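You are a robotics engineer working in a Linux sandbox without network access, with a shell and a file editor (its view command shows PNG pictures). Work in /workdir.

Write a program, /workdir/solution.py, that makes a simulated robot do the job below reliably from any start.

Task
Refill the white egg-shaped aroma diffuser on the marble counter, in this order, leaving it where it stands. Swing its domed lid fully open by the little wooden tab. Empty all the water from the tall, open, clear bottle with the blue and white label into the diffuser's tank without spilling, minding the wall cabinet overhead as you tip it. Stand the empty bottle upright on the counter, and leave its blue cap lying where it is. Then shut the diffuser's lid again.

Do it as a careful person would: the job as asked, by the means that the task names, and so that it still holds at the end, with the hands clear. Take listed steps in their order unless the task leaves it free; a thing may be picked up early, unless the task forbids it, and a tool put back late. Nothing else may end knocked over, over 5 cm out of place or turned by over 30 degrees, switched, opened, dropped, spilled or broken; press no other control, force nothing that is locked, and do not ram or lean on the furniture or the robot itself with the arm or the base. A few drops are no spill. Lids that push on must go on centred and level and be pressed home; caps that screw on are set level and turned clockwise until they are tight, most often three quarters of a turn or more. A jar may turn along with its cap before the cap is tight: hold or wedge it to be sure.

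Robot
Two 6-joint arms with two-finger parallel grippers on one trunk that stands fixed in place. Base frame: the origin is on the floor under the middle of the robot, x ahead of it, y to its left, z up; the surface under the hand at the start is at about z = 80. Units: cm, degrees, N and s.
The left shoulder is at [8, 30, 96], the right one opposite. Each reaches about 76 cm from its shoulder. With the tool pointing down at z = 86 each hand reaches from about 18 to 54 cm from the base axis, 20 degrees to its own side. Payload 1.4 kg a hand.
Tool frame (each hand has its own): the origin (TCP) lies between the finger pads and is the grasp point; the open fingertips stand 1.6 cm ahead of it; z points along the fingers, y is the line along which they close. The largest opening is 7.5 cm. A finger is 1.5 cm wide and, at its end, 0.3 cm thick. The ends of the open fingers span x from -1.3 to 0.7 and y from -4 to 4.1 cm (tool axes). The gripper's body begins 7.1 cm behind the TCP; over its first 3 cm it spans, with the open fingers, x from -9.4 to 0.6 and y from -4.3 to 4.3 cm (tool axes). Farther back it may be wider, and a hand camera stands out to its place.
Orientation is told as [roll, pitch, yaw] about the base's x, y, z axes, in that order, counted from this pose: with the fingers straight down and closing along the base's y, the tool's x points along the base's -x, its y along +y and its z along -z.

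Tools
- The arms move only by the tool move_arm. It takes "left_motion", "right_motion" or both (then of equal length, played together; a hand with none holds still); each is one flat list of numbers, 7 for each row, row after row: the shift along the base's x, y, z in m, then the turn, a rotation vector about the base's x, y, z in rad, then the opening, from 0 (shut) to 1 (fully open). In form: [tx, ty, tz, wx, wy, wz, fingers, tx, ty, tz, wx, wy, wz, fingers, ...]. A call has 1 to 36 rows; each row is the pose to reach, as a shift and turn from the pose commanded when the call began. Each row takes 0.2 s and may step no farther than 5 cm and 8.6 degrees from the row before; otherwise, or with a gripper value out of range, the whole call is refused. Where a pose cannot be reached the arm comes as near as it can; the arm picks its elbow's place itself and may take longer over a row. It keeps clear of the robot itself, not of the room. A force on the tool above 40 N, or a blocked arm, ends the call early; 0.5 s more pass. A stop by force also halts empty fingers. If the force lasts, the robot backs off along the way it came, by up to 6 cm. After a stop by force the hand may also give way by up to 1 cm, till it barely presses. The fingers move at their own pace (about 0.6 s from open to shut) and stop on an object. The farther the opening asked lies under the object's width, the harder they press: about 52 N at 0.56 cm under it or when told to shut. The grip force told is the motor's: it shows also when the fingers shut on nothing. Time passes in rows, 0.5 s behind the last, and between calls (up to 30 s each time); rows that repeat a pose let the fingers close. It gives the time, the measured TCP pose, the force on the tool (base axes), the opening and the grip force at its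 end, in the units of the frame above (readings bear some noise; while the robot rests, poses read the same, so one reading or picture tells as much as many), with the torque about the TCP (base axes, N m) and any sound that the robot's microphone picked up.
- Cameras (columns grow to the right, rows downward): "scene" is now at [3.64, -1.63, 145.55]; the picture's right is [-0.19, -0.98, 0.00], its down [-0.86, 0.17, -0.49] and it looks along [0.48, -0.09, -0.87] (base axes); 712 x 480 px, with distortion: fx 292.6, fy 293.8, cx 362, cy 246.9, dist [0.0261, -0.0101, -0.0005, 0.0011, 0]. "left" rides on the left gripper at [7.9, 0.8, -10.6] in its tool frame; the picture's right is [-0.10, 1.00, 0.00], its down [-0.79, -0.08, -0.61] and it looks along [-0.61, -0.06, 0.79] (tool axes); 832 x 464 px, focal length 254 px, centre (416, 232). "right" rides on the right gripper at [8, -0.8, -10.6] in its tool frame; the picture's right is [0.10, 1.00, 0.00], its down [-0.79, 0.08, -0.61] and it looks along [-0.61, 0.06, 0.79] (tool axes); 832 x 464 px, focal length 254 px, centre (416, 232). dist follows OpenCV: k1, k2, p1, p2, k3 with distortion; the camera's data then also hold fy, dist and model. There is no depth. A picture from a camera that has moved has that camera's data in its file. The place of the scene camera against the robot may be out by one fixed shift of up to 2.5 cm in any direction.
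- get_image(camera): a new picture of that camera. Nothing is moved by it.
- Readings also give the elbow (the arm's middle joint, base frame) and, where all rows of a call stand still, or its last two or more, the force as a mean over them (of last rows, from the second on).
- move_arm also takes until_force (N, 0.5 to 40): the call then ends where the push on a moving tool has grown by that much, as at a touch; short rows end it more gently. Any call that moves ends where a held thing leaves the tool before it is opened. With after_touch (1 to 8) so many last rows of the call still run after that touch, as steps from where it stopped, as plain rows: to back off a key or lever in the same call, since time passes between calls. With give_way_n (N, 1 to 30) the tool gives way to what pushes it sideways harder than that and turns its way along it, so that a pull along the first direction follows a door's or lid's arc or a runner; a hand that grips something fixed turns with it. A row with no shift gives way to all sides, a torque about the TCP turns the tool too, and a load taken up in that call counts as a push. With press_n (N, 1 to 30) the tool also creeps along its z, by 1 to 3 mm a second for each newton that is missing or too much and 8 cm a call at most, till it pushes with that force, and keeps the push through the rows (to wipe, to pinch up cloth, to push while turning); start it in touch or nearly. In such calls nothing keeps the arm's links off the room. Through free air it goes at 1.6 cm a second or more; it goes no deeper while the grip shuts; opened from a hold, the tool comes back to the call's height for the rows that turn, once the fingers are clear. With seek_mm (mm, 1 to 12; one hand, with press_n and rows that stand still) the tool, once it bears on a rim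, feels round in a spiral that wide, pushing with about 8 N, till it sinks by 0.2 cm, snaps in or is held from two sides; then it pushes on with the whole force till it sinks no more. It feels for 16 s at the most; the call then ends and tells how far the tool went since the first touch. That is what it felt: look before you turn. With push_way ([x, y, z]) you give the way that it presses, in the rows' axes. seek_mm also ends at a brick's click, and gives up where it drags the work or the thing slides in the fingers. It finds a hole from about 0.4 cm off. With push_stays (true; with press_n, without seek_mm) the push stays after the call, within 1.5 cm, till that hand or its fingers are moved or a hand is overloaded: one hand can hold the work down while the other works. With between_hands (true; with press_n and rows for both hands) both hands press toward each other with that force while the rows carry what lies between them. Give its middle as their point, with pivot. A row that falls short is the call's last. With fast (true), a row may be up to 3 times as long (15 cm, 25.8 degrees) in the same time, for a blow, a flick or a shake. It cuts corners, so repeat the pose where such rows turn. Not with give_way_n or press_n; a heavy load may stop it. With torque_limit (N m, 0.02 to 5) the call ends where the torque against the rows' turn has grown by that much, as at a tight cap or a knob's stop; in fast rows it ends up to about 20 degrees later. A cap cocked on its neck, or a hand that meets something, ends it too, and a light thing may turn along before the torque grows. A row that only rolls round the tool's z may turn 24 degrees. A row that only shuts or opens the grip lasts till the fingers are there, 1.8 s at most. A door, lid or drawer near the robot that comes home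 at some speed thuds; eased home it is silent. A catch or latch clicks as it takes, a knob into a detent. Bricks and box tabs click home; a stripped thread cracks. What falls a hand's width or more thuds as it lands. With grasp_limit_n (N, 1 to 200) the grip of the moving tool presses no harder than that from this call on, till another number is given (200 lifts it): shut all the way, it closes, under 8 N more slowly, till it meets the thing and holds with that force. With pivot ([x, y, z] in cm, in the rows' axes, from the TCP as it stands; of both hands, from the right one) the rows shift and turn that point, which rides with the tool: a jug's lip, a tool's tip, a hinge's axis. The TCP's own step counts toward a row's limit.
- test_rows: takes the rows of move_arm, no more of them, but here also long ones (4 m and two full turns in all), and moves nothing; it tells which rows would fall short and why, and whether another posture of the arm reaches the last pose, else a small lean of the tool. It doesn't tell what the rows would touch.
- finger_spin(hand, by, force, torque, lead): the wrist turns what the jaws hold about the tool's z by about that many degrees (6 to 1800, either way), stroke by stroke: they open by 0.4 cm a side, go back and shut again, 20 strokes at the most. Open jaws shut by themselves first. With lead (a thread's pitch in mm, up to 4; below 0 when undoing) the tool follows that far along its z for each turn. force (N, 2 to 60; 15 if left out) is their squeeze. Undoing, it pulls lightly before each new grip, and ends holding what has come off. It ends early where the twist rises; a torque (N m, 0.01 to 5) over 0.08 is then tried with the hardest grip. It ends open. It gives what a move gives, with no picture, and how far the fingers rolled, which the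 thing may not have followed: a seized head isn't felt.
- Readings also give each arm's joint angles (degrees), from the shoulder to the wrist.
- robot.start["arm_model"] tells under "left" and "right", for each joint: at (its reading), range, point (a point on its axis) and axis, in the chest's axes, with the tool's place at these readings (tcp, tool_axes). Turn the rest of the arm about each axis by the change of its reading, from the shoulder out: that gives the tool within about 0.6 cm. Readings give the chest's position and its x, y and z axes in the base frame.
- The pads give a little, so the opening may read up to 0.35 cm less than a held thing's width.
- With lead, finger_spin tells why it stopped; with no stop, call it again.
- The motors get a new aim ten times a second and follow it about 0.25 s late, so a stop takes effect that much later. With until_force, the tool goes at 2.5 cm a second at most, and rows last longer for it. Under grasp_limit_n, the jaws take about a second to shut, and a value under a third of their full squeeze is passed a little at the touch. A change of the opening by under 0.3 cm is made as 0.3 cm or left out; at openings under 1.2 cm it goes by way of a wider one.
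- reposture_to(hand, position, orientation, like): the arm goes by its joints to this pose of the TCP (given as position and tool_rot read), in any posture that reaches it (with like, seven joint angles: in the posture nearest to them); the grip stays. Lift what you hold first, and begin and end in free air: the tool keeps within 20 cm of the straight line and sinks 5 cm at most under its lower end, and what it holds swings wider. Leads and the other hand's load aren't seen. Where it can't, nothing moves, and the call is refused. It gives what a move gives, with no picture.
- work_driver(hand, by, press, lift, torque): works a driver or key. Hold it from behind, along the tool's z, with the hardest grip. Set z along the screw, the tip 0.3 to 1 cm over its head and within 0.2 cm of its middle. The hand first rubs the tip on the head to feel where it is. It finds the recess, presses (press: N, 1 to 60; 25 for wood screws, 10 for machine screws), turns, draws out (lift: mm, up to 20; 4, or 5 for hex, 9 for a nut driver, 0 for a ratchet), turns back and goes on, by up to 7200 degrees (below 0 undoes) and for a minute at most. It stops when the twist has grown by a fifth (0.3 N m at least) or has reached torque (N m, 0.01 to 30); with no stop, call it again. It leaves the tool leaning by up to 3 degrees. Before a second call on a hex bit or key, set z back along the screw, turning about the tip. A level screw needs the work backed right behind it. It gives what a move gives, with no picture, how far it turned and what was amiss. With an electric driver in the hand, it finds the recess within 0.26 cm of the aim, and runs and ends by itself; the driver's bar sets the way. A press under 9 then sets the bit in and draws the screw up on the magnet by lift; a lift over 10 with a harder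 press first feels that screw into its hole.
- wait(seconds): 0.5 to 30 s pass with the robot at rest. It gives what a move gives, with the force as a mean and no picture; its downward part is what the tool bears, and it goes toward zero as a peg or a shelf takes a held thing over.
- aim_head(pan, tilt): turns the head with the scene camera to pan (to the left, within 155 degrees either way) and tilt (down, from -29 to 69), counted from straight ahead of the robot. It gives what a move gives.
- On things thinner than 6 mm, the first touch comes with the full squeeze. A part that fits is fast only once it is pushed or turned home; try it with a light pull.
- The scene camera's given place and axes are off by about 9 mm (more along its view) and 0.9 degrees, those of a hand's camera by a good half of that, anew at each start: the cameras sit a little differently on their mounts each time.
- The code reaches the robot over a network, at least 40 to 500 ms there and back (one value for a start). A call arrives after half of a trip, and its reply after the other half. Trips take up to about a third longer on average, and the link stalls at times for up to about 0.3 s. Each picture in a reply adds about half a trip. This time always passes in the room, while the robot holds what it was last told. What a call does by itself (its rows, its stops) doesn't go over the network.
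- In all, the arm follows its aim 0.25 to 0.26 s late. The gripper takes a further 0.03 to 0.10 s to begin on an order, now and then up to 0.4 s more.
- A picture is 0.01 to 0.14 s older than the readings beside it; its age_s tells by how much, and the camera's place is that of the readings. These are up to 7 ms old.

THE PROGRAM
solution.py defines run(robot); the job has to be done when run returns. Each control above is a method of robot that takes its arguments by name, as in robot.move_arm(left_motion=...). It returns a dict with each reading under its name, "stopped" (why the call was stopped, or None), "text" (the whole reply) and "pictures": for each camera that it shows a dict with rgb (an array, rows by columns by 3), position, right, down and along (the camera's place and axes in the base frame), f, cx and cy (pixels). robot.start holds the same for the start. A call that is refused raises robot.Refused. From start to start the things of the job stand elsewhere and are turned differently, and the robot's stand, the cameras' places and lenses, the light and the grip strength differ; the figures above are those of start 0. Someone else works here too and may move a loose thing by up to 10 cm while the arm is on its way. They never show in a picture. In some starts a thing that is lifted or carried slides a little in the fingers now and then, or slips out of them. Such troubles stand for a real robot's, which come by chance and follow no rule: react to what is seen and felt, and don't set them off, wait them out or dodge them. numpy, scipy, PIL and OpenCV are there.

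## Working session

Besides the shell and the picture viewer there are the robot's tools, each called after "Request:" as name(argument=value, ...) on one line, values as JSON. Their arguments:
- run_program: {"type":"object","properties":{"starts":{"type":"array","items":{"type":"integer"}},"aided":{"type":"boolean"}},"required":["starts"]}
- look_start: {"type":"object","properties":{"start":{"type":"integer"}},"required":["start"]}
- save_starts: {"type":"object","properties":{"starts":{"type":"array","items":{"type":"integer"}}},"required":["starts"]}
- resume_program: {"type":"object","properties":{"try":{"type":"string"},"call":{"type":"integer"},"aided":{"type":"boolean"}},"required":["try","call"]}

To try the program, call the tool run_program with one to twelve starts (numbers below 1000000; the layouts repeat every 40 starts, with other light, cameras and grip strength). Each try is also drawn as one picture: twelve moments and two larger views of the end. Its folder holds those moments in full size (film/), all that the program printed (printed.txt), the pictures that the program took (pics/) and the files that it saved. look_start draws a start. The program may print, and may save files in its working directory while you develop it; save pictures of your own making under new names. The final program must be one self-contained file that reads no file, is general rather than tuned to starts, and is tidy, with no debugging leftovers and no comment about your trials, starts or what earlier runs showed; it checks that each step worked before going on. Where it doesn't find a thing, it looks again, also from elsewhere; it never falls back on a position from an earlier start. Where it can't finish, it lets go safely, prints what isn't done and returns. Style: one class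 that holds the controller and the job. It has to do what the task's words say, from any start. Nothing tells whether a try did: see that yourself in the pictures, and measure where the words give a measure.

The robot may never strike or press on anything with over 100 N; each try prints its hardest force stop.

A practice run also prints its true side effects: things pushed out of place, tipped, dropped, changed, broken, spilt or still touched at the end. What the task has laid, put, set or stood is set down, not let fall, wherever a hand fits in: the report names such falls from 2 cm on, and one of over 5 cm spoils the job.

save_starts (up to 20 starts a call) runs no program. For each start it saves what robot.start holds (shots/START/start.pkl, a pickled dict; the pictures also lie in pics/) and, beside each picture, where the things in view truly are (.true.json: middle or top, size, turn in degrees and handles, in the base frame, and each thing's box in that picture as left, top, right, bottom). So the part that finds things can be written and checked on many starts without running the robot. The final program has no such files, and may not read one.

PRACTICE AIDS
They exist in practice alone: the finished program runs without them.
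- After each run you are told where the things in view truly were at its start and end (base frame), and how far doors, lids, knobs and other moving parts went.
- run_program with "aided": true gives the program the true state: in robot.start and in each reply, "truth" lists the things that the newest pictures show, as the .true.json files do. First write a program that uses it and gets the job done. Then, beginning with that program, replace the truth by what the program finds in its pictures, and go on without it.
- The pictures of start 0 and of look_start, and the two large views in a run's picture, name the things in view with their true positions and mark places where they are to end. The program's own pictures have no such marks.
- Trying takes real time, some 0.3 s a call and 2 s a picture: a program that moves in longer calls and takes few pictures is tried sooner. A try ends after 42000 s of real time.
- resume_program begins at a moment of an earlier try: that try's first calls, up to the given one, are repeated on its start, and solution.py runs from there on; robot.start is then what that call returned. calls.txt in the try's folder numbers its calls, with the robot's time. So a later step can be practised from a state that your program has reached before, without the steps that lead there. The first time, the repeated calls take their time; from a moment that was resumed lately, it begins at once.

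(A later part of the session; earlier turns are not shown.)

```bash
cd /workdir && cat src/40_job.py
```

```text
    # ------------------------------------------------------------------ getting about and looking

    def go(self, hand, goal, watching=()):
        """Take an empty hand to a posture, looking on the way whether some things have stayed put."""
        if np.abs(goal - self.joints[hand]).max() < 2 * DEG:
            return
        path = self.route(hand, self.joints[hand], goal, np.full(6, 14 * DEG))
        near = np.argmax([self.apart(hand, q, goal) < 10 for q in path]) if watching else 0
        if near:
            self.follow(hand, path[:near])
            for name in watching:
                self.confirm(name, "scene", hand, needed=False)
        self.follow(hand, path[near:])

    def withdraw(self, hand, rest=REST):
        """Get an empty hand out from among the things and back to its rest."""
        q = self.joints[hand]
        if self.gaps(hand, q) < 1:
            self.follow(hand, self.shifted(hand, q, self.way_out(hand, q)), 4.0)
        self.go(hand, rest)
        self.grip(hand, 0)

    def draw_back(self):
        """Learn enough of the cameras and the room to leave the start, and lift the hands off the counter."""
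        for hand in HANDS:
            self.search_fingers(self.view(hand, self.robot.start["pictures"].get(hand)))
        self.read(self.robot.aim_head(pan=LOOKS[0][0], tilt=LOOKS[0][1]))
        view = self.view("scene")
        self.search_walls(view)
        for name in THINGS:
            self.search(view, name)
        for hand in HANDS:
            arm = forward(hand, self.joints[hand])
            self.follow(hand, self.joints[hand] - [0, 9 / np.linalg.norm(arm.tcp - arm.shoulder), 0, 0, 0, 0])
            self.grip(hand, 0)

    def locate(self, name, views):
        """Find a thing in any of some pictures, where it was or elsewhere."""
        return any(find(view, name) for view in views for find in (self.track, self.search))

    def survey(self):
        """With the hands at rest, find the diffuser, its lid's angle, the bottle, the walls and the clutter."""
        pan, tilt, turned = LOOKS[self.setbacks % len(LOOKS)]
        for hand in HANDS:
            self.withdraw(hand, REST + np.radians(turned))
        self.read(self.robot.aim_head(pan=pan, tilt=tilt))
        views = [self.view(camera) for camera in CAMERAS]
        for name in THINGS:
            self.unseen[name] = 0 if self.locate(name, views) else self.unseen[name] + 1
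            done_without = name == "bottle" and self.emptied and self.unseen[name] >= len(LOOKS)
            if self.unseen[name] and not done_without:
                raise RuntimeError(f"the {name} is not to be seen")
        self.search_walls(views[0])
        doubts = self.cov.copy()
        for view in views[1:]:
            self.track(view, "diffuser")
        self.cov = doubts
        seen = self.search_lid(views)
        for view in views:
            self.track(view, "diffuser")
        self.map_clutter(views)
        self.note("survey", "right")
        if not seen:
            raise RuntimeError("the lid's tab is not to be seen")

    def confirm(self, name, *cameras, needed=True):
        """Make sure, by the first camera that shows it, that a thing is still where it was.

        Unless a sight of it is needed, a thing that is hidden from all of them passes too.
        """
        place, views = getattr(self, name)()[0], []
        for camera in cameras:
            views.append(self.view(camera))
            if self.track(views[-1], name):
                if np.linalg.norm(getattr(self, name)()[0] - place) < 2:
                    return
                break
        else:
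            if not needed and all(self.hides(view, name) for view in views):
                return
            any(self.search(view, name) for view in views + [self.view("scene")])
        raise RuntimeError(f"the {name} is not where it was")

    def close_in(self, hand, name, posture, tolerance):
        """Go to a posture that hangs on where a thing is, looking at the thing till the hand is there."""
        for _ in range(2):
            self.follow(hand, posture(), 4.0)
            self.settle(hand, posture())
            self.confirm(name, hand, "scene", OTHER[hand], needed=False)
            self.note("close in", hand, 0, posture())
            if self.miss(hand, posture()) < tolerance:
                return

    # ------------------------------------------------------------------ the lid

    def swing_lid(self, start, end, clearance, press):
        """Push the lid with the fingertips, from some cm short of it at one angle to some cm beyond it at another."""
        plan = self.plan_swing(start, end)
        hand, present = plan.hand, self.get("lid")[0]
        self.note("plan", plan)
        if plan.cost > FEASIBLE:
            raise RuntimeError("the lid is out of reach")

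        def ready(angle=start):
            return self.swing_postures(plan, [angle], -clearance)[0]

        self.grip(hand, plan.opening)
        near, far = self.way_out(hand, ready())
        self.go(hand, self.shifted(hand, ready(), far), THINGS)
        self.confirm("diffuser", hand, "scene", OTHER[hand])
        self.close_in(hand, "diffuser", lambda: self.shifted(hand, ready(), near), 0.4)
        self.close_in(hand, "diffuser", ready, 0.22)
        self.lid_touched = True
        self.loosen("diffuser", 0.25 * NUDGE["diffuser"])
        for last, angle in zip(plan.angles, plan.angles[1:]):
            path = self.swing_postures(plan, [(last + angle) / 2, angle])
            self.push(hand, path, 4, 4.0 if angle else 1.0)
            if plan.way * (angle - present) > 0 and not self.lid_follows(angle, plan.way):
                self.stops[hand].append(path[-1])
                raise RuntimeError("the fingertips came off the lid")
        self.push(hand, self.swing_postures(plan, [end, end], [0, press]), 2, 1.5)
        self.follow(hand, ready(end), 4.0)
        self.follow(hand, self.shifted(hand, ready(end), self.way_out(hand, ready(end))), 4.0)

    def open_lid(self):
        """Lift the lid by its tab; if it is ajar, the fingertips go in well under it."""
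        self.swing_lid(max(self.get("lid")[0] - 18 * DEG, 0), min(self.fully_open() + 3 * DEG, LID_OPEN), 0.5, 0.4)

    def shut_lid(self):
        """Ease the lid home; one that was left just ajar is pressed harder."""
        angle = self.get("lid")[0]
        self.swing_lid(angle, 0.0, 0.6, 0.8 if angle > 20 * DEG else 2.0)

    # ------------------------------------------------------------------ the bottle

    def take_bottle(self):
        """Take the bottle with the hand and grip that also suit the pour, and lift it."""
        best = SimpleNamespace(cost=FEASIBLE, hand=None)
        for hand in HANDS:
            for held in map(self.held_by, GRIPS):
                (cost,), (approach,) = self.standing_costs(hand, held, self.bottle()[0][None, :2])
                if cost + 1 < best.cost:
                    pour_cost = self.plan_pour(hand, held).cost
                    if cost + pour_cost < best.cost:
                        best = SimpleNamespace(cost=cost + pour_cost, hand=hand, held=held, approach=approach)
                        self.pour_cost = pour_cost
        self.note("plan", best)
        if best.hand is None:
            raise RuntimeError("no hand can both take and pour the bottle")
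        hand, (heading, length, _) = best.hand, best.approach

        def ready(share=0.0):
            return self.beside(hand, best.held, self.bottle()[0], best.approach, share)

        self.grip(hand, FULL_OPENING)
        self.go(hand, ready(1), ("bottle",))
        self.confirm("bottle", hand, "scene")
        self.close_in(hand, "bottle", lambda: ready(3.9 / length), 0.4)
        self.close_in(hand, "bottle", ready, 0.35)
        self.grip(hand, 0, grasp_limit_n=SQUEEZE)
        self.read(self.robot.wait(seconds=0.5))
        tcp, tool = self.tool(hand)
        self.home = self.bottle()[0]
        self.holder, self.grip_axes = hand, tool.T @ about(2, heading)
        self.reset("bottle", [*((self.home - tcp) @ tool), 0, 0], [0.3, 0.3, 0.3, 2 * DEG, 2 * DEG])
        self.check_hold()
        self.lift_to(self.home + LIFT * UP, heading)
        self.check_hold()
        self.note("lifted", hand)

    def check_hold(self):
        """Make sure that the bottle is in the fingers, and tell whether a camera sees how it sits there."""
        hand = self.holder
        if abs(self.width[hand] - 2 * BOTTLE_RADIUS) > 1.5:
            self.let_go()
            raise RuntimeError("the bottle is not in the fingers")
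        self.loosen("bottle", 0.2 * SLIP)
        return any(self.track(self.view(camera), "bottle") for camera in (hand, "scene", OTHER[hand]))

    def let_go(self):
        hand, place = self.holder, self.bottle()[0]
        self.holder = None
        self.reset("bottle", [*place[:2], 0, 0, 0], np.multiply(BOTTLE_SPREAD, [0.2, 0.2, 1, 1, 1]))
        self.grip(hand, FULL_OPENING)
        self.sag[hand] = np.zeros(6)

    def lift_to(self, foot, heading, settle=True):
        """Raise or lower the bottle, upright, on a straight line."""
        hand = self.holder
        path = self.holding(hand, self.bottle_in_hand(), np.linspace(self.bottle()[0], foot, 4)[1:], about(2, heading))
        self.follow(hand, path, 3.0)
        if settle:
            self.settle(hand, path[-1], 0.25)

    def carry(self, foot, heading):
        """Take the bottle, upright, to a place."""
        hand, held, (start, axes) = self.holder, self.bottle_in_hand(), self.bottle()
        path = self.route(hand, np.r_[start, math.atan2(axes[1, 0], axes[0, 0])], np.r_[foot, heading], [5, 5, 4, 0.25],
                          lambda p: self.holding(hand, held, p[..., :3], about(2, p[..., 3])))
        self.follow(hand, path, 8.0)
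        self.check_hold()

    def pour(self):
        """Tip the bottle over the tank, stage by stage, till it has drained, and right it again."""
        hand = self.holder
        seen = self.check_hold()
        plan = self.plan_pour(hand, self.bottle_in_hand())
        self.note("plan", plan)
        if not seen or plan.cost > min(1.5 * self.pour_cost + 4 + 2 * self.setbacks, FEASIBLE):
            self.stand_bottle()
            raise RuntimeError("the bottle can't be poured as it is held")

        def postures(tilts, lower=0.0):
            at = np.interp(tilts, POUR[:, 0], np.linspace(0, 1, len(POUR)))
            stages = along(POUR, at)
            stages[:, 2] -= lower
            return self.pour_postures(hand, self.bottle_in_hand(), stages, along(plan.choices, at))

        arm, reached = self.arm(hand, postures([0])[0]), 0.0
        self.carry(arm.tcp + arm.axes @ self.bottle_in_hand()[0], plan.choices[0, 0])
        self.confirm("diffuser", hand, "scene", OTHER[hand])
        try:
            for tilt in DRY_TILTS:
                self.follow(hand, postures(np.linspace(reached, tilt, 11)[1:]), 6.0)
                reached = tilt
                if not self.check_hold():
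                    raise RuntimeError("the bottle sits differently in the fingers")
                self.confirm("diffuser", "scene", OTHER[hand], hand, needed=False)
                self.settle(hand, postures([tilt])[0], 0.4)
                self.note("pour", hand, tilt / DEG, postures([tilt])[0])
            self.note_sag(hand)
            self.sweep(hand, postures(WET_TILTS, RELIEF))
            self.read(self.robot.wait(seconds=3))
            self.note("pour", hand, 127, postures(WET_TILTS)[-1])
            self.emptied = self.check_hold() and self.bottle_tilt() > DRAINED
        finally:
            if self.holder:
                self.follow(hand, postures(np.linspace(self.bottle_tilt(), 0, 41)), 9.0)

    def stand_bottle(self):
        """Set the bottle down upright, where it stood or else on the nearest free spot, and draw the fingers off it."""
        hand = self.holder
        self.check_hold()
        foot, approach = self.choose_spot(hand)
        heading = approach[0]
        self.carry(foot + LIFT * UP, heading)
        self.lift_to(foot + 1.2 * UP, heading)
        self.check_hold()
        self.lift_to(foot - 0.4 * UP, heading, settle=False)
        self.note("down", hand)
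        held = self.bottle_in_hand()
        self.let_go()
        self.follow(hand, self.beside(hand, held, self.bottle()[0], approach, [0.25, 0.5, 0.75, 1]), 4.0)
        self.confirm("bottle", hand, "scene")
        self.note("stood", hand)

    def choose_spot(self, hand):
        """A place for the bottle, near where it stood and clear of the hand that shuts the lid, and the way off it."""
        places = self.home[:2] + grid(*[np.arange(-18, 19, 3.0)] * 2).reshape(-1, 2)
        balls = np.column_stack([places, np.full(len(places), COUNTER)])[:, None] + BOTTLE_BALLS[:, :3]
        plan = self.plan_swing(LID_OPEN, 0.0, bottle=False)
        centres, radii = self.spheres(self.arm(plan.hand, self.swing_postures(plan, plan.angles)), plan.opening)
        sweep = (np.linalg.norm(balls[:, :, None, None] - centres, axis=-1) - radii).min((2, 3))
        room = (np.minimum(self.from_clutter(balls) + 2, self.from_diffuser(balls)) - BOTTLE_BALLS[:, 3]).min(1)
        room = np.minimum(room, places[:, 0] - self.get("wall")[0] + COUNTER_DEPTH - BOTTLE_RADIUS + 2)
        costs, approaches = self.standing_costs(hand, self.bottle_in_hand(), places)
        away = np.linalg.norm(places - self.home[:2], axis=1)
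        in_the_way = np.maximum(4 - (sweep - BOTTLE_BALLS[:, 3]).min(1), 0)
        costs += shortfall(room - 1, 3.0) + 2 * in_the_way ** 2 + 0.3 * away + 3 * (away > 0)
        best = np.argmin(costs)
        return np.r_[places[best], COUNTER], approaches[best]

    # ------------------------------------------------------------------ the job

    def next_step(self):
        angle = self.get("lid")[0]
        if self.holder:
            return self.stand_bottle if self.emptied else self.pour
        if not self.emptied:
            return self.take_bottle if angle > self.fully_open() - OPEN_WITHIN else self.open_lid
        return self.shut_lid if angle > SHUT_WITHIN else None

    def refill(self):
        """Take step after step, each chosen by what is seen, till the job is done or has failed too often."""
        self.attempt(self.draw_back)
        for _ in range(MOST_STEPS):
            if self.holder or self.attempt(self.survey):
                step = self.next_step()
                if step is None:
                    break
                self.attempt(step)
        else:
            self.give_up()
        self.report()

    def attempt(self, step, *arguments):
        try:
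            step(*arguments)
            return True
        except (RuntimeError, ValueError, self.robot.Refused) as trouble:
            print(f"Setback: {trouble}.")
            self.note("setback", trouble)
            self.setbacks += 1
            return False

    def give_up(self):
        """Put down what is held, clear the hands away and see how things stand."""
        for _ in range(3):
            if self.holder:
                self.attempt(self.stand_bottle)
        if not self.holder:
            self.attempt(self.survey)

    def report(self):
        undone = [text for text, still in (("the bottle is not emptied", not self.emptied),
                                           ("the bottle is not seen standing", self.holder or self.unseen["bottle"]),
                                           ("the diffuser is not to be seen", self.unseen["diffuser"]),
                                           ("the lid is not shut", self.get("lid")[0] > SHUT_WITHIN)) if still]
        if undone:
            print(f"Not done: {', '.join(undone)}.")
        else:
            print("The diffuser is refilled and shut, and the bottle stands on the counter.")
```

```bash
cd /workdir && cat src/20_motion.py && sed -n 300,320p src/00_head.py && sed -n 1,40p src/30_plan.py
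```

```text
    # ------------------------------------------------------------------ moving

    def read(self, reply):
        for hand in HANDS:
            axes = Rotation.from_euler("xyz", reply[hand + "_tool_rot"], degrees=True).as_matrix() @ TOOL_DOWN
            told = np.radians(np.delete(reply[hand + "_joint angles"], 2))
            exact = inverse(hand, np.array(reply[hand + "_position"]), axes)
            self.joints[hand] = exact if np.abs(exact - told).max() < 0.25 * DEG else told
            self.width[hand] = reply[hand + "_gripper_width"]

    def send(self, hand, path, **options):
        """Command a row for each posture; tell whether all of them ran."""
        while len(path):
            start, aim = forward(hand, self.command[hand]), forward(hand, path)
            turns = turn_vector(aim.axes @ start.axes.T)
            count = min(36, np.argmax(np.r_[np.linalg.norm(turns, axis=1), math.pi] > 110 * DEG))
            fingers = np.full(len(path), self.opening[hand] / FULL_OPENING)
            rows = np.column_stack([(aim.tcp - start.tcp) / 100, turns, fingers])
            reply = self.robot.move_arm(**{hand + "_motion": rows[:count].ravel().tolist()}, **options)
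            self.read(reply)
            if reply["stopped"] or "out of reach" in reply["text"]:
                self.command[hand] = self.joints[hand].copy()
                if self.holder == hand and "left the tool" in str(reply["stopped"]):
                    self.let_go()
                    raise RuntimeError("the bottle slipped out of the fingers")
                return False
            self.command[hand], path = path[count - 1], path[count:]
        return True

    def lead(self, hand, postures):
        """Go through some postures, one a row, leading each joint by its sag and its friction."""
        lead, rows = self.command[hand] - self.sag[hand] - self.joints[hand], []
        for posture, step in zip(postures, np.diff(postures, axis=0, prepend=self.joints[hand][None])):
            lead = np.clip(lead + 4 * step, -friction(posture), friction(posture))
            rows.append(np.clip(posture + self.sag[hand] + lead, JOINT_LOW - 3 * DEG, JOINT_HIGH + 3 * DEG))
        if not self.send(hand, np.array([(self.command[hand] + rows[0]) / 2] + rows)):
            self.give_way(hand)

    def give_way(self, hand):
        """Take the push off an arm that something holds back, and remember where that was."""
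        self.stops[hand].append(self.joints[hand].copy())
        self.sag[hand] = np.zeros(6)
        self.send(hand, np.linspace(self.command[hand], self.joints[hand], 5)[1:])
        raise RuntimeError(f"the {hand} arm was held back on its way")

    def follow(self, hand, path, speed=15.0):
        """Go through some postures at up to that many cm a second."""
        path = np.vstack([self.joints[hand], path])
        path = along(path, np.linspace(0, 1, 20 * len(path) - 19))
        steps = strides(hand, path) + 1e-9
        count = math.ceil(steps.sum() / (0.2 * speed)) + 2
        pace = np.minimum(np.minimum(np.arange(count), np.arange(count)[::-1]) + 1, 3)
        self.lead(hand, paced(path, steps, np.cumsum(pace) / pace.sum()))

    def sweep(self, hand, postures):
        """Go through some postures without a halt: one a row, or as much slower as the rows' limits ask."""
        rows = np.maximum(strides(hand, postures) / LONGEST_STRIDE, 1)
        self.lead(hand, paced(postures, rows, np.linspace(0, 1, math.ceil(rows.sum()) + 1)))

    @staticmethod
    def apart(hand, one, another):
        return np.linalg.norm(forward(hand, one).tcp - forward(hand, another).tcp)

    def miss(self, hand, goal):
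        return self.apart(hand, goal, self.joints[hand])

    def settle(self, hand, goal, tolerance=0.2):
        """Correct a hand in free air till its readings show a posture."""
        for _ in range(3):
            if self.miss(hand, goal) < tolerance and np.abs(goal - self.joints[hand]).max() < 1.5 * DEG:
                return
            self.note_sag(hand)
            self.follow(hand, goal, 4.0)

    def note_sag(self, hand, limit=3.5):
        """Put what friction can't explain of the joints' lag down to the load, up to a limit in cm."""
        q = self.joints[hand]
        lag = self.command[hand] - q
        self.sag[hand] = np.clip(self.sag[hand], lag - friction(q), lag + friction(q))
        if self.miss(hand, q + self.sag[hand]) > limit or np.abs(self.sag[hand]).max() > 2 * DEG * limit:
            self.give_way(hand)

    def push(self, hand, path, tries, speed=4.0):
        """Follow a short path against a resistance, pushing harder as long as the hand stays behind."""
        goal = forward(hand, path[-1]).tcp
        way = unit(goal - forward(hand, path[0]).tcp)
        for _ in range(tries):
            self.follow(hand, path, speed)
            path = path[-1:]
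            self.note("push", hand, 0, path[0])
            if (goal - forward(hand, self.joints[hand]).tcp) @ way < 0.8:
                break
            self.note_sag(hand, 6.0)
        self.sag[hand] = np.zeros(6)

    def grip(self, hand, opening, **options):
        if opening != self.opening[hand]:
            self.opening[hand] = opening
            self.send(hand, np.tile(self.command[hand], (4, 1)), **options)
        self.joints, self.width = {}, {}
        self.read(robot.start)
        self.command = {hand: self.joints[hand].copy() for hand in HANDS}
        self.sag = {hand: np.zeros(6) for hand in HANDS}
        self.opening = {hand: FULL_OPENING for hand in HANDS}
        self.pictured_at = {hand: self.joints[hand].copy() for hand in HANDS}
        self.holder = None
        self.home = None
        self.pour_cost = 0.0
        self.lid_touched = self.emptied = False
        self.setbacks = 0
        self.unseen = {name: 0 for name in THINGS}
        self.stops = {hand: [] for hand in HANDS}
        self.grip_axes = np.eye(3)
        self.clutter = np.full(MAP_SIZE, 50.0)
        self.side_wall = -45.0
        self.start_filter()


    # ------------------------------------------------------------------ clearance

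    @staticmethod
    def spheres(arm, width, held=None):
        """Centres and radii of balls that together hold the arm, its hand and a bottle in it."""
        finger = FINGER_BALLS + [0, width / 2, 0, 0]
        balls = np.vstack([np.stack([finger, finger * [1, -1, 1, 1]], 1).reshape(-1, 4), HAND_BALLS])
        links = [(arm.knuckle + 4.5 * arm.motor, 3.5), (arm.knuckle + 7.5 * arm.motor, 3.8), (arm.elbow, 6.5),
                 (arm.wrist + 1.2 * arm.motor, 5.1), ((arm.wrist + arm.knuckle) / 2 + 2 * arm.motor, 3.5)]
        links += [(arm.elbow + (arm.wrist - arm.elbow) * t + 2.5 * (1 - t) * UP, 4.6) for t in (0.25, 0.45, 0.65, 0.85)]
        tcp, axes = arm.tcp[..., None, :], np.swapaxes(arm.axes, -1, -2)
        centres = [tcp + balls[:, :3] @ axes, np.stack([centre for centre, _ in links], -2)]
        radii = [balls[:, 3], [radius for _, radius in links]]
        if held is not None:
            centres.append(tcp + (held[0] + BOTTLE_BALLS[:, :3] @ held[1].T) @ axes)
            radii.append(BOTTLE_BALLS[:, 3])
        return np.concatenate(centres, -2), np.concatenate(radii)

    def from_clutter(self, points):
        cells = np.moveaxis(points - MAP_CORNER, -1, 0)
        return map_coordinates(self.clutter, cells, order=1, mode="nearest")

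    def from_lid(self, points, angle=None):
        origin, axes = self.lid(angle=angle)
        points = (points - origin) @ axes
        return np.minimum(profile_distance(DOME_PROFILE, points), box_distance(TAB_MIDDLE, TAB_HALF, points))

    def from_diffuser(self, points, angle=None):
        origin, axes = self.diffuser()
        body = (points - origin) @ axes
        return np.minimum.reduce([profile_distance(FOOT_PROFILE, body), profile_distance(BODY_PROFILE, body),
                                  self.from_lid(points, angle)])

    def from_bottle(self, points):
        foot, axes = self.bottle()
        return profile_distance(BOTTLE_PROFILE, (points - foot) @ axes)

    def gaps(self, hand, q, width=None, held=None, bottle=True, swinging=None, finger=0, pouring=False):
        """How clear the arm is of everything in each of these postures.
```

```bash
cd /workdir && ls keep runs && cat ex.sh final.sh build.sh && cat dev/fc.py dev/jq.py dev/f1.py && ls keep/033_start121 && sed -n 1,5p keep/033_start121/calls.txt
```

```text
keep:
021_start22
021_start26
021_start33
021_start9
023_start1
023_start11
023_start12
023_start13
023_start15
023_start18
023_start19
023_start24
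023_start25
023_start27
023_start33
023_start38
029_start104
029_start105
029_start108
029_start113
029_start81
029_start82
029_start85
029_start87
029_start90
029_start91
029_start94
029_start96
030_start81
031_start81
032_start87
033_start120
033_start121
033_start122
033_start123
033_start124
033_start125
033_start126
033_start127
033_start128
033_start129
033_start130
033_start131

runs:
003_start0
004_start2
004_start26
004_start30
005_start22
006_start30
007_start30
008_start110
008_start30
008_start70
009_start47
009_start7
010_start30
011_start22
011_start30
012_start22
012_start30
012_start33
013_start26
014_start9
015_start8
016_start8
017_start8
018_start8
019_start8
020_start20
021_start22
021_start26
021_start33
021_start9
022_start33
023_start1
023_start11
023_start12
023_start13
023_start15
023_start18
023_start19
023_start24
023_start25
023_start27
023_start33
023_start38
024_start15
025_start15
026_start15
027_start15
028_start41
028_start45
028_start51
028_start52
028_start53
028_start54
028_start58
028_start59
028_start67
028_start68
028_start72
028_start73
029_start104
029_start105
029_start108
029_start113
029_start81
029_start82
029_start85
029_start87
029_start90
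029_start91
029_start94
029_start96
030_start81
031_start81
032_start87
033_start120
033_start121
033_start122
033_start123
033_start124
033_start125
033_start126
033_start127
033_start128
033_start129
033_start130
033_start131
#!/bin/bash
cd /workdir; echo "STATE='$1'; KEY=$2" > dev/key.py; ./build.sh dev/x_common.py dev/x3.py dev/key.py dev/x5.py
#!/bin/bash
cd /workdir; cat src/*.py > dev/core.py
{ cat src/*.py | grep -v '^ *self\.note("'; printf '\n\ndef run(robot):\n    DiffuserRefill(robot).refill()\n'; } > solution.py
python -c "import solution" && grep -c . solution.py
#!/bin/bash
cd /workdir; cat src/*.py > dev/core.py; cat src/*.py "$@" > solution.py
"calls of a final-build run with their pictures"
import sys,glob,json,os,numpy as np,cv2
sys.path.insert(0,'/workdir'); from mont import mont
def calls(run):
    d=f'/workdir/keep/{run}' if os.path.isdir(f'/workdir/keep/{run}/pics') else f'/workdir/runs/{run}'
    F=[f for f in sorted(glob.glob(d+'/pics/*.png'),key=lambda f:int(os.path.basename(f).split('_')[0])) if '/000_' not in f]; C={}
    for l in open(d+'/calls.txt'):
        w=l.split(); C[int(w[0])]=(float(w[1]),w[3],F.pop(0) if w[3]=='get_image' and F else None,' '.join(w[4:]))
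    return C
if __name__=='__main__':
    C=calls(sys.argv[1])
    if len(sys.argv)==2:
        print(' '.join(('\n%d@%.0fs HEAD'%(i,t) if n=='aim_head' else '%d%s'%(i,os.path.basename(f).split('_')[1][0].upper()) if f else 'w' if n=='wait' else '.'+x) for i,(t,n,f,x) in C.items()))
    else:
        cs=list(map(int,sys.argv[2].split(',')))
        mont([((cv2.imread(C[c][2])/255.)**.8*255).astype('uint8') for c in cs],int(sys.argv[4]) if len(sys.argv)>4 else 2,'/workdir/v/a.png',float(sys.argv[3]),[str(c) for c in cs])
from rf import *
m=load('/workdir/dev033.py'); g=Ghost(m,sys.argv[1])
for c in range(int(sys.argv[2]),int(sys.argv[3])):
    f=g.C[c][2]
    if f and 'right' in f: q=g.joints('right',f); a=m.forward('right',q); print(c,(q/m.DEG).round(1),a.tcp,'room %.1f'%(m.joint_room(q)/m.DEG))
import pickle,glob,numpy as np
from core import *
np.set_printoptions(precision=1,suppress=True,linewidth=190)
def jac(h,q):
    a=forward(h,q); J=[]
    for k in range(6):
        b=forward(h,q+1e-5*np.eye(6)[k]); J.append(np.r_[(b.tcp-a.tcp)/100,turn_vector(b.axes@a.axes.T)]*1e5)
    return np.array(J).T
if __name__=='__main__':
  for f in sorted(glob.glob('/workdir/runs/0[23][0-9]*/log.pkl')):
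    if f.split('/')[3][:3] not in('029','030','031','032'): continue
    L=pickle.load(open(f,'rb')); W=[i for i,(n,k,r) in enumerate(L) if n=='wait' and k['seconds']>1]
    for i,(n,k,r) in enumerate(L):
        if n in('move_arm',) and ('029' not in f or any(w-2<=i<=w for w in W)):
            h='left' if 'left_motion' in k else 'right'; q=np.delete(r[h+'_joint angles'],2); F=np.array(r[h+'_contact_force']); Ji=np.linalg.inv(jac(h,q*DEG).T)
            print(f.split('/')[3],i,'q',q,'F',F,'%.0f'%np.linalg.norm(F),'tau',(jac(h,q*DEG).T@np.r_[F,r[h+'_torque']]).round(2).tolist(),'gain',np.linalg.norm(Ji[:3],axis=0))
calls.txt
film
film.png
pics
printed.txt
solution.py
1 1.2 s aim_head
2 1.3 s get_image
3 3.6 s move_arm
4 5.6 s move_arm
5 7.4 s move_arm
```

```bash
cd /workdir && cat keep/033_start121/printed.txt; cat keep/033_start131/printed.txt; cd dev; python fc.py 033_start121; python fc.py 033_start131; grep -n -i "stop" ../keep/033_start121/calls.txt; python f1.py 2>&1 | tail -70
```

```text
Setback: the right arm was held back on its way.
The diffuser is refilled and shut, and the bottle stands on the counter.
The diffuser is refilled and shut, and the bottle stands on the counter.

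1@1s HEAD 2S . . . . . . 
9@15s HEAD 10S 11R 12L . . 15S 16S . 18R . . 21R . . . 25R . . 28S 29R 30L . 32S 33R 34L . 36S 37R 38L . 40S 41R 42L . 44S 45R 46L . 48S 49R 50L . 52S 53R 54L . 56S 57R 58L . 60S 61R 62L . 64S 65R 66L . . . . . 
72@83s HEAD 73S 74R 75L . . 78S . 80R . . 83R . 85R . w 88R . . 91R 92R . 94R 95R . 97R 98S 99L 100R . 102R 103S 104L . . . . 109R . 111R 112R . 114R 115S 116L 117R . . . . 122R 123S 124L . . w 128R . . 131R . 133R . . 136R . . . 140R . . . 
144@221s HEAD 145S 146R 147L . 149S 150S . 152R . 154R . 156R . 158S 159R 160L . 162S 163R 164L . 166S 167R 168L . 170S 171R 172L . 174S 175R 176L . 178S 179R 180L . 182S 183R 184L . 186S 187R 188L . 190S 191R 192L . 194S 195R 196L . . . . 
201@274s HEAD 202S 203R 204L

1@2s HEAD 2S . . . . . . 
9@18s HEAD 10S 11R 12L . . 15S 16S . 18R . . . . 23R . . 26R . 28R . 30S 31R 32L . 34S 35R 36L . 38S 39R 40L . 42S 43R 44L . 46S 47R 48L . 50S 51R 52L . 54S 55R 56L . 58S 59R 60L . 62S 63R 64L . 66S 67R 68L . . . . . 
74@109s HEAD 75S 76R 77L . . 80S . 82R . . 85R . 87R . w 90R . . 93R 94R . 96R 97R . 99R 100S 101L . . 104R 105S . . w 109R . . 112R . 114R . . 117R . . . 121R . . 
124@234s HEAD 125S 126R 127L . 129S 130S . 132R . 134R . 136R . 138S 139R 140L . 142S 143R 144L . 146S 147R 148L . 150S 151R 152L . 154S 155R 156L . 158S 159R 160L . 162S 163R 164L . 166S 167R 168L . 170S 171R 172L . 174S 175R 176L . . . . 
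181@306s HEAD 182S 183R 184L
029_start104 163 q [ 12.9  48.3  57.1  36.1  92.1 -74.8] F [-11.   -2.8  -3.1] 12 tau [-0.73, 2.06, 3.44, 2.58, 0.22, 0.51] gain [ 1.9  5.5 10.5  5.8  1.2  1.5]
029_start104 164 q [  26.8   59.1   33.8   37.3  146.4 -110.9] F [-12.1  -8.7  -3.6] 15 tau [-3.65, 0.42, 1.6, 1.41, 1.44, 0.67] gain [ 1.8 11.1 22.4 12.   1.4  2.1]
029_start105 99 q [ 14.6  43.1  62.3  52.5 110.8 -39.4] F [ 1.  -0.1 -1.1] 1 tau [-0.06, 0.43, 0.05, -0.22, -0.12, -0.0] gain [2.1 5.1 9.4 5.4 0.8 2.1]
029_start105 100 q [ 25.   48.2  61.   20.3 167.3 -98.2] F [-0.6 -0.8 -0.6] 1 tau [-0.37, 0.1, 0.14, -0.03, 0.02, 0.14] gain [ 1.9  5.3 10.2  9.2  1.5  5.5]
029_start108 114 q [26.2 52.5 55.1 25.5 85.2 72.4] F [ 9.   3.9 -1.8] 10 tau [-0.84, 0.96, -0.99, -1.28, 0.49, 0.26] gain [ 1.9  5.7 11.   6.   1.4  1.3]
029_start108 115 q [ 12.   60.5  36.3  31.   28.  108.5] F [10.7  1.8  2.2] 11 tau [-2.37, -0.04, -0.94, -0.72, 1.66, 0.52] gain [ 1.8  9.9 20.  10.9  1.4  2.3]
029_start113 107 q [26.8 57.9 37.4 41.5 97.5 86.8] F [ 1.7  1.6 -2.4] 3 tau [0.38, 1.55, 0.7, 0.02, -0.01, -0.02] gain [ 1.8  9.4 18.9  9.9  1.3  1.4]
029_start113 108 q [ 10.3  61.   36.2  34.1  24.4 105.5] F [-4.4 -0.8 -0.2] 4 tau [0.66, -0.33, 0.19, 0.27, -0.44, -0.16] gain [ 1.8 10.  20.2 11.3  1.3  2.9]
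029_start81 107 q [10.9 49.2 57.4 35.4 59.8 49.5] F [ 2.3  1.  -2.3] 3 tau [-0.01, 1.21, 0.33, -0.22, 0.37, -0.02] gain [ 1.9  5.5 10.4  5.9  1.2  1.8]
029_start81 108 q [  3.3  56.   44.   26.9  25.8 111.7] F [-9.3  0.7 -2.2] 10 tau [2.17, 0.13, 1.01, 0.61, -0.96, -0.46] gain [ 1.8  7.6 15.   8.6  1.5  2.5]
029_start82 105 q [ 35.2  61.   46.1   5.6  40.3 113.3] F [ 2.4 -1.9  0.5] 3 tau [-0.31, -0.1, -0.37, -0.2, 0.36, 0.06] gain [ 1.8  7.1 13.9  7.5  1.6  1. ]
029_start85 103 q [  26.    63.3   32.    27.7  150.2 -107.8] F [-4.5 -2.3 -0.3] 5 tau [-0.85, -0.35, 0.18, 0.29, 0.64, 0.18] gain [ 1.8 12.1 24.6 13.   1.5  1.9]
029_start87 101 q [ 25.7  53.1  56.3  34.6 140.8 -22. ] F [-2.8 -1.8 -1.7] 4 tau [-0.67, 0.89, 1.05, 0.55, 0.02, 0.14] gain [ 1.9  5.6 10.8  6.5  1.1  2.4]
029_start87 102 q [  29.4   55.9   58.5   -6.2  163.6 -111.7] F [10.6  5.8 -1. ] 12 tau [1.94, 1.69, -0.32, -0.0, -1.96, -0.34] gain [ 1.8  5.4 10.2  6.2  1.7  2. ]
029_start90 101 q [ 17.2  52.5  54.5  23.6 109.6 -49.8] F [-8.5 -3.8 -3. ] 10 tau [-1.47, 1.92, 2.77, 1.89, 0.52, 0.26] gain [ 1.9  5.8 11.1  6.1  1.4  1.3]
029_start90 102 q [  28.    65.7   25.4   30.4  151.1 -102.3] F [-3.5 -2.4 -1.2] 4 tau [-0.94, 0.22, 0.39, 0.33, 0.46, 0.17] gain [ 1.8 18.8 38.4 20.   1.5  1.9]
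029_start91 114 q [  8.7  54.6  46.9  20.5  35.  115.3] F [-11.3  -1.   -2.7] 12 tau [2.14, 0.32, 1.47, 0.91, -1.24, -0.51] gain [ 1.8  6.9 13.6  7.5  1.5  1.7]
029_start94 106 q [ 6.1 38.1 77.7 26.8 33.3 94. ] F [2.4 0.1 0.8] 3 tau [-0.51, -0.23, -0.59, -0.27, 0.27, 0.11] gain [2.1 4.2 7.4 5.5 1.3 3. ]
029_start96 106 q [ 17.8  46.6  64.1  34.8 124.3 -30. ] F [10.3  4.7 -1.3] 11 tau [1.95, 0.31, -1.97, -1.96, -1.0, 0.03] gain [2.  4.9 9.1 5.4 1.1 2. ]
029_start96 107 q [  23.9   48.2   68.8   -3.5  155.7 -108.5] F [ 6.5  3.1 -0.3] 7 tau [1.3, 0.85, -0.48, -0.14, -1.1, -0.24] gain [1.9 4.6 8.4 5.3 1.7 1.8]
030_start81 1 q [ -4.1 -36.4 119.6  62.1  90.    0.3] F [-0.7  0.4 -1.2] 1 tau [-0.1, 0.15, 0.48, 0.26, 0.1, -0.02] gain [7.1 3.9 4.9 4.1 4.  5.8]
030_start81 2 q [10.5 60.8 58.8 11.4 26.7 79.5] F [-14.2   1.9   1.1] 14 tau [2.75, -0.43, 1.67, 0.95, -1.88, -0.36] gain [ 1.8  5.4 10.2  6.5  1.4  2.7]
030_start81 7 q [  3.3  56.9  42.1  28.7  25.9 111.2] F [-13.9   0.6  -2.2] 14 tau [3.11, -0.37, 1.14, 0.88, -1.61, -0.65] gain [ 1.8  8.  16.   9.1  1.4  2.5]
030_start81 13 q [10.8 49.1 57.3 34.3 58.7 49.7] F [ 7.   0.3 -0.5] 7 tau [-1.37, 0.27, -1.03, -1.07, 0.61, 0.14] gain [ 1.9  5.5 10.5  5.9  1.2  1.7]
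030_start81 14 q [11.1 49.1 58.1 34.5 60.2 49.2] F [-3.  -0.9 -0.4] 3 tau [0.19, 0.24, 0.69, 0.55, -0.2, -0.08] gain [ 1.9  5.4 10.3  5.8  1.2  1.7]
031_start81 4 q [  3.2  56.9  42.   29.1  25.7 111.1] F [-16.2   1.7  -3. ] 17 tau [4.15, -0.14, 1.52, 1.11, -1.82, -0.73] gain [ 1.8  8.1 16.1  9.2  1.4  2.6]
031_start81 10 q [10.7 49.5 56.8 34.7 58.5 49.8] F [ 6.9  1.3 -0.2] 7 tau [-0.81, 0.09, -1.15, -1.12, 0.49, 0.17] gain [ 1.9  5.6 10.6  6.   1.2  1.8]
031_start81 11 q [11.1 48.9 57.7 34.1 60.1 49. ] F [6.6 0.5 0.5] 7 tau [-1.18, -0.36, -1.4, -1.19, 0.47, 0.14] gain [ 1.9  5.5 10.4  5.8  1.2  1.7]
032_start87 1 q [ -3.9 -36.3 119.3  62.3  90.4   0.3] F [ 0.7 -0.2 -0.6] 1 tau [0.05, 0.13, 0.08, -0.12, -0.03, 0.0] gain [7.1 3.9 4.9 4.1 4.  5.8]
032_start87 2 q [ 10.4  56.2  68.6  -2.7  31.7 109.4] F [-8.8  1.6  1.9] 9 tau [1.46, -1.07, 0.66, 0.3, -1.37, -0.23] gain [1.9 4.6 8.4 5.3 1.6 1.9]
032_start87 7 q [ 28.8  66.   35.2  42.1 161.2 -57.4] F [ 9.3  7.7 -0.4] 12 tau [3.3, 0.62, -0.75, -0.98, -1.4, -0.2] gain [ 1.8 10.7 21.7 13.2  1.1  4.5]
032_start87 17 q [  29.3   55.9   58.5   -6.6  163.6 -112. ] F [ 4.6  1.  -3.3] 6 tau [-0.03, 2.17, 0.79, 0.18, -0.88, 0.04] gain [ 1.8  5.4 10.2  6.2  1.7  1.9]
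032_start87 23 q [ 25.9  53.   55.2  35.7 142.3 -22.5] F [ 7.5  3.8 -0.4] 8 tau [1.27, 0.13, -1.29, -1.23, -0.73, 0.01] gain [ 1.9  5.8 11.1  6.6  1.1  2.5]
032_start87 24 q [ 25.8  52.3  58.2  32.7 141.3 -22.2] F [7.2 4.3 0.9] 8 tau [1.54, -0.63, -1.8, -1.32, -0.6, -0.01] gain [ 1.9  5.4 10.3  6.3  1.1  2.4]
```

```bash
cd /workdir && ls keep/031_start81/film keep/033_start131/film keep/033_start121/film; cat keep/031_start81/calls.txt | tail -14; cat dev/x5.py dev/snap.py dev/rf.py dev/x3.py dev/x_common.py
```

```text
keep/033_start121/film:
00_0s.png
01_28s.png
02_45s.png
03_61s.png
04_83s.png
05_119s.png
06_168s.png
07_229s.png
08_245s.png
09_252s.png
10_260s.png
11_274s.png

keep/033_start131/film:
00_0s.png
01_32s.png
02_44s.png
03_67s.png
04_91s.png
05_130s.png
06_166s.png
07_233s.png
08_263s.png
09_281s.png
10_290s.png
11_308s.png
# ---- experiment: resumed pour. KEY: tilts row by row; (tilts, farther, lower) changes
def look_pose(j,hand,target,dirs):
    "best posture for a camera looking at target"
    best=None
    for d,az,el,roll in dirs:
        v=np.array([math.cos(el)*math.cos(az),math.cos(el)*math.sin(az),-math.sin(el)])
        r=unit(np.cross(v,UP)); C=np.column_stack([r,np.cross(v,r),v])@about(2,roll); A=C@CAMERA_AXES[hand].T
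        q=j.solve(hand,target-d*unit(v-0.3*C[:,1])-A@CAMERA_PLACE[hand],A); c=j.strain(hand,q[None],width=7.5)[0]+0.3*d+100*(q[4]>140*DEG)
        if best is None or c<best[0]: best=(c,q,(d,az/DEG,el/DEG,roll/DEG))
    print('look',best[0],best[2]); return best[1]
def run(robot):
    rb=Rec(robot); j=Dev(rb); j.log=[]; vars(j).update(pickle.load(open('/workdir/dev/state_%s.pkl'%STATE,'rb'))); j.read(robot.start); h=j.holder; o=OTHER[h]
    T,(at_,farther,lower)=KEY; T=np.radians(T)
    def postures(tilts):
        at=np.interp(tilts,POUR[:,0],np.linspace(0,1,len(POUR))); S=along(POUR,at)
        S[:,1]-=np.interp(tilts,np.radians(at_),farther); S[:,2]-=np.interp(tilts,np.radians(at_),lower)
        return j.pour_postures(h,j.bottle_in_hand(),S,along(j.plan.choices,at))
    if j.width[o]<5:
        j.grip(o,7.5); j.go(o,look_pose(j,o,j.diffuser()[0]+10*UP,[(d,az*DEG*SIDE[h],el*DEG,r*DEG) for d in (20,23,26,29) for az in range(-65,-39,5) for el in (20,30,40) for r in range(-180,180,20)]))
        rb.wait(seconds=1)
    for c in (o,o,'scene'): rb.get_image(camera=c)
    for part in np.split(T,np.flatnonzero(np.isnan(T)))[:-1]:
        j.lead(h,postures(part[~np.isnan(part)])); j.note('pour',h,100,postures(part[-1:])[-1])
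        for _ in range(9): rb.get_image(camera=o)
    part=np.split(T,np.flatnonzero(np.isnan(T)))[-1]; T=T[~np.isnan(T)]; j.lead(h,postures(part[~np.isnan(part)]))
    for _ in range(3): rb.get_image(camera=o)
    j.read(rb.wait(seconds=2.5)); j.note('pour',h,200,postures(T)[-1]); rb.get_image(camera=o)
    j.follow(h,postures(np.linspace(T[-1],68*DEG,20)),9.0); j.settle(h,postures([68*DEG])[0],.4)
    for c in (h,o,o,'scene'): rb.get_image(camera=c)
    rb.save(); open('notes.txt','w').write('\n'.join(j.log)+'\n')
"snap.py run call: the job's state at a call of a run"
import sys; sys.path.insert(0,'/workdir/dev')
from rep import *
run,n=sys.argv[1],int(sys.argv[2])
m=load(f'/workdir/runs/{run}/solution.py'); rb=Fake(run,n); j=m.Dev(rb); j.log=[]; K={}
j.hook=lambda tag,*a: K.update(plan=a[0]) if tag=='plan' else None
def h(i,name,kw):
    if i==n and 'd' not in K: K['d']=pickle.dumps(dict({k:v for k,v in vars(j).items() if k not in('robot','log','hook')},plan=K['plan']))
rb.hook=h
try: j.refill()
except End: pass
open(f'/workdir/dev/state_{run}.pkl','wb').write(K['d']); print(rb.i,j.log[-3:])
"replay a final-build run from its pictures alone"
from fc import *
from rep import load,End
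np.set_printoptions(precision=2,suppress=True,linewidth=170)
def pic(f):
    p=json.load(open(f[:-3]+'json')); p['rgb']=np.ascontiguousarray(cv2.imread(f)[...,::-1]); p['position']=np.array(p['position']); return p
class Ghost:
    Refused=type('Refused',(Exception,),{})
    def __init__(s,m,run,upto=1e9):
        s.m=m; s.C=calls(run); s.P=[i for i,c in s.C.items() if c[2]]; s.i=0; s.upto=upto; s.T={}; s.j=None; s.hook=None; s.err={}
        d=os.path.dirname(s.C[s.P[0]][2]); s.q={h:s.joints(h,d+f'/000_{h}.png') for h in m.HANDS}; s.w={h:7.5 for h in m.HANDS}; s.start=s.rep()
    def joints(s,h,f):
        m=s.m; p=json.load(open(f[:-3]+'json')); A=m.Rotation.from_matrix(np.column_stack([p['right'],p['down'],p['along']])@m.CAMERA_AXES[h].T).as_matrix()
        return m.inverse(h,p['position']-A@TOLD[h],A)
    def rep(s):
        m=s.m; r=dict(stopped=None,text='')
        for h in m.HANDS:
            a=m.forward(h,s.q[h]); r.update({h+'_position':a.tcp,h+'_tool_rot':m.Rotation.from_matrix(a.axes@m.TOOL_DOWN).as_euler('xyz',degrees=True),h+'_joint angles':np.insert(s.q[h]/m.DEG,2,0),h+'_gripper_width':s.w[h]})
        return r
    def wait(s,**k): return s.rep()
    aim_head=wait
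    def move_arm(s,**k):
        m=s.m; h='left' if 'left_motion' in k else 'right'; R=np.reshape(k[h+'_motion'],(-1,7)); a=m.forward(h,s.j.command[h])
        s.rows=m.inverse(h,a.tcp+100*R[:,:3],m.turn(R[:,3:6])@a.axes)
        for q in s.rows: s.q[h]=np.clip(s.q[h],q-s.j.sag[h]-m.friction(q),q-s.j.sag[h]+m.friction(q))
        s.w[h]=6.6 if 'grasp_limit_n' in k or s.j.holder==h else 7.5*R[-1,6]
        if s.hook: s.hook('move',h)
        return s.rep()
    def get_image(s,camera):
        if not s.P or s.P[0]>s.upto: raise End
        while camera not in s.C[s.P[0]][2].split('/')[-1]:
            back=[k for k in range(s.i,0,-1) if all(s.C[n][2] for n in range(k,s.i+1)) and camera in s.C[k][2].split('/')[-1]]
            if back: s.j.say('REUSED',back[0]); return dict(pictures={camera:pic(s.C[back[0]][2])})
            s.j.say('SKIPPED',s.P.pop(0))
        s.i=k=s.P.pop(0)
        while k in s.C and s.C[k][2]:
            for h in s.m.HANDS:
                if h in s.C[k][2].split('/')[-1]:
                    q=s.joints(h,s.C[k][2])
                    if np.abs(q-s.q[h]).max()>1e-3: s.err[h]=s.m.forward(h,q).tcp-s.m.forward(h,s.q[h]).tcp
                    s.q[h]=s.j.joints[h]=q
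            k+=1
        if s.hook: s.hook('pic',camera)
        return dict(pictures={camera:pic(s.C[s.i][2])})
import core
TOLD=core.CAMERA_PLACE
def replay(run,upto,hook=None,build='/workdir/dev033.py',note=None):
    m=load(build); g=Ghost(m,run,upto); j=g.j=m.Dev(g); j.log=[]; g.hook=hook and (lambda *a:hook(m,g,j,*a))
    if note: j.hook=lambda *a:note(m,g,j,*a)
    try: j.refill()
    except End: pass
    return m,g,j
if __name__=='__main__':
    def note(m,g,j,tag,*a):
        if tag in('survey','close in','behind','lifted','pour','stood'):
            j.say('   D',j.get('diffuser')/[1,1,1,m.DEG,m.DEG,m.DEG],'mountR',j.get('right mount')/[1,1,1,m.DEG,m.DEG,m.DEG],'jR',(j.get('right joints')/m.DEG).round(1),'lag',{h[0]:e.round(1).tolist() for h,e in g.err.items()}); g.err={}
    m,g,j=replay(sys.argv[1],int(sys.argv[2]),note=note)
    print('\n'.join(l.replace('None ','') for l in j.log if int(l[1:l.index(']')])>=int(sys.argv[3]) and ' push ' not in l))
class Dev(DiffuserRefill):
    log=[]; hook=None
    def say(j,*a): j.log.append('[%d] '%getattr(j.robot,'i',0)+' '.join(map(str,a)))
    def note(j,tag,*a):
        rb=j.robot; T=rb.T
        if j.hook: j.hook(tag,*a)
        if tag in('mask','map'): return
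        if tag=='behind': j.log[-1]+=' seen %.0f %.2f true %s'%(a[1][a[2].argmax()]/DEG,a[2].max(),T.get('aroma diffuser lid',{}).get('now')); return
        if tag=='setback': return j.say('SETBACK',a[0])
        if tag=='lid search':
            p,s,b=a; return j.say(tag,(p[b]/DEG).round(),'%.2f'%s[b])
        if tag in('track','search'):
            v,name,f=a; return j.say(tag,v.camera,name,'%d/%d'%(f.found[name],f.due[name]),'' if j.shows(f,name) else 'NO')
        if tag=='plan':
            p=a[0]; return j.say(tag,getattr(p,'hand',''),*((p.spot,p.finger) if hasattr(p,'spot') else ()),'%.1f'%p.cost,(p.turns[[0,-1]]/DEG).round().tolist() if hasattr(p,'turns') else (p.choices[[0,7,8,9,11]]/[DEG,DEG,1,1]).round(1).tolist() if hasattr(p,'choices') else (p.held[0].round(1),(p.approach/[DEG,1,1]).round(1).tolist()) if p.hand else '')
        h,val,goal=(list(a)+[0,None])[:3] if len(a)==1 else a
        f,A=j.bottle(); lag='' if goal is None else 'miss %s'%(forward(h,j.joints[h]).tcp-forward(h,goal).tcp).round(1)
        D=T.get('aroma diffuser',{}); B=T.get('distilled water bottle',{})
        j.say(tag,h[0],'%.0f'%val,'lid',T.get('aroma diffuser lid',{}).get('now'),'/%.0f'%(j.get('lid')[0]/DEG),'D',D.get('centre'),D.get('tilt'),'/',j.diffuser()[0][:2].round(1),
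              'B',B.get('centre'),B.get('tilt'),'/',(f+9.4*A[:,2]).round(1),'%.0f'%(math.acos(min(A[2,2],1))/DEG),'w',j.width[h],lag,'sag%.1f'%np.abs(j.sag[h]/DEG).max(),'wall %.1f %.1f'%(j.get('wall')[0],j.side_wall) if tag=='survey' else '')
def run(robot):
    rb=Rec(robot); j=Dev(rb); j.log=[]
    try: j.refill()
    finally: rb.save(); open('notes.txt','w').write('\n'.join(j.log)+'\n')


import pickle
np.set_printoptions(precision=2, suppress=True, linewidth=170)
class Rec:
    def __init__(s, robot): s.r=robot; s.start=robot.start; s.Refused=robot.Refused; s.log=[('start',{},robot.start)]; s.T={}; s.take(robot.start); s.last=robot.start; s.i=0
    def take(s,rep):
        for t in rep.get('truth',[]): s.T[t['name']]=t
    def __getattr__(s,n):
        f=getattr(s.r,n)
        def g(**kw):
            rep=f(**kw); s.log.append((n,kw,rep)); s.take(rep); s.i+=1
            if 'clock' in rep: s.last=rep
            if rep.get('stopped'): print('  STOPPED',s.i,n,rep['stopped'])
            if 'leant' in rep['text'] or 'out of reach' in rep['text']: print('  TEXT',s.i,rep['text'][:200])
            return rep
        return g
    def save(s): pickle.dump([(n,k,dict(r,pictures={c:{a:b for a,b in p.items() if a!='rgb'} for c,p in (r.get('pictures') or {}).items()})) for n,k,r in s.log],open('log.pkl','wb'))ls: cannot access 'keep/031_start81/film': No such file or directory
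cat: keep/031_start81/calls.txt: No such file or directory
```

View /workdir/keep/031_start81/film.png

```text
The path /workdir/keep/031_start81/film.png does not exist. Please provide a valid path.
```

```bash
cd /workdir && ls runs/031_start81 runs/031_start81/film keep/031_start81; tail -14 runs/031_start81/calls.txt; sed -n 95,125p keep/033_start121/calls.txt | tr '\n' ';'; echo; sed -n 95,115p keep/033_start131/calls.txt| tr '\n' ';'; cd dev; python fc.py 033_start121 102,103,109,104 0.9
```

```text
keep/031_start81:
133_left.json
133_left.png
134_left.json
134_left.png
135_scene.json
135_scene.png
137_left.json
137_left.png
138_left.json
138_left.png
139_left.json
139_left.png
142_left.json
142_left.png
145_right.json
145_right.png
146_left.json
146_left.png
147_left.json
147_left.png
148_scene.json
148_scene.png

runs/031_start81:
calls.txt
film
film.png
log.pkl
notes.txt
pics
printed.txt
solution.py

runs/031_start81/film:
00_130s.png
01_130s.png
02_139s.png
03_139s.png
04_141s.png
05_141s.png
06_150s.png
07_150s.png
08_157s.png
09_157s.png
10_157s.png
11_157s.png
112 141.0 s get_image
113 141.1 s get_image
114 146.3 s move_arm
115 146.4 s get_image
116 146.6 s get_image
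117 146.7 s get_image
118 149.9 s wait
119 150.0 s get_image
120 155.2 s move_arm
121 156.6 s move_arm
122 156.7 s get_image
123 156.8 s get_image
124 157.0 s get_image
125 157.1 s get_image
95 120.1 s get_image;96 125.6 s move_arm;97 125.7 s get_image;98 126.3 s get_image;99 126.6 s get_image;100 127.2 s get_image;101 131.2 s move_arm;102 131.3 s get_image;103 131.9 s get_image;104 132.2 s get_image;105 134.1 s move_arm;106 136.8 s move_arm;107 138.2 s move_arm;108 145.2 s move_arm;109 145.3 s get_image;110 150.0 s move_arm;111 150.1 s get_image;112 150.7 s get_image;113 156.3 s move_arm;114 156.5 s get_image;115 157.7 s get_image;116 157.9 s get_image;117 158.5 s get_image;118 160.7 s move_arm;119 162.1 s move_arm;120 163.5 s move_arm;121 167.0 s move_arm;122 167.1 s get_image;123 167.7 s get_image;124 168.0 s get_image;125 170.1 s move_arm;
95 157.4 s move_arm;96 157.8 s get_image;97 158.9 s get_image;98 164.5 s move_arm;99 165.0 s get_image;100 166.2 s get_image;101 166.9 s get_image;102 169.1 s move_arm;103 172.5 s move_arm;104 172.9 s get_image;105 173.9 s get_image;106 175.9 s move_arm;107 181.4 s move_arm;108 185.3 s wait;109 185.7 s get_image;110 194.1 s move_arm;111 196.4 s move_arm;112 196.8 s get_image;113 207.9 s move_arm;114 208.3 s get_image;115 211.4 s move_arm;
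```

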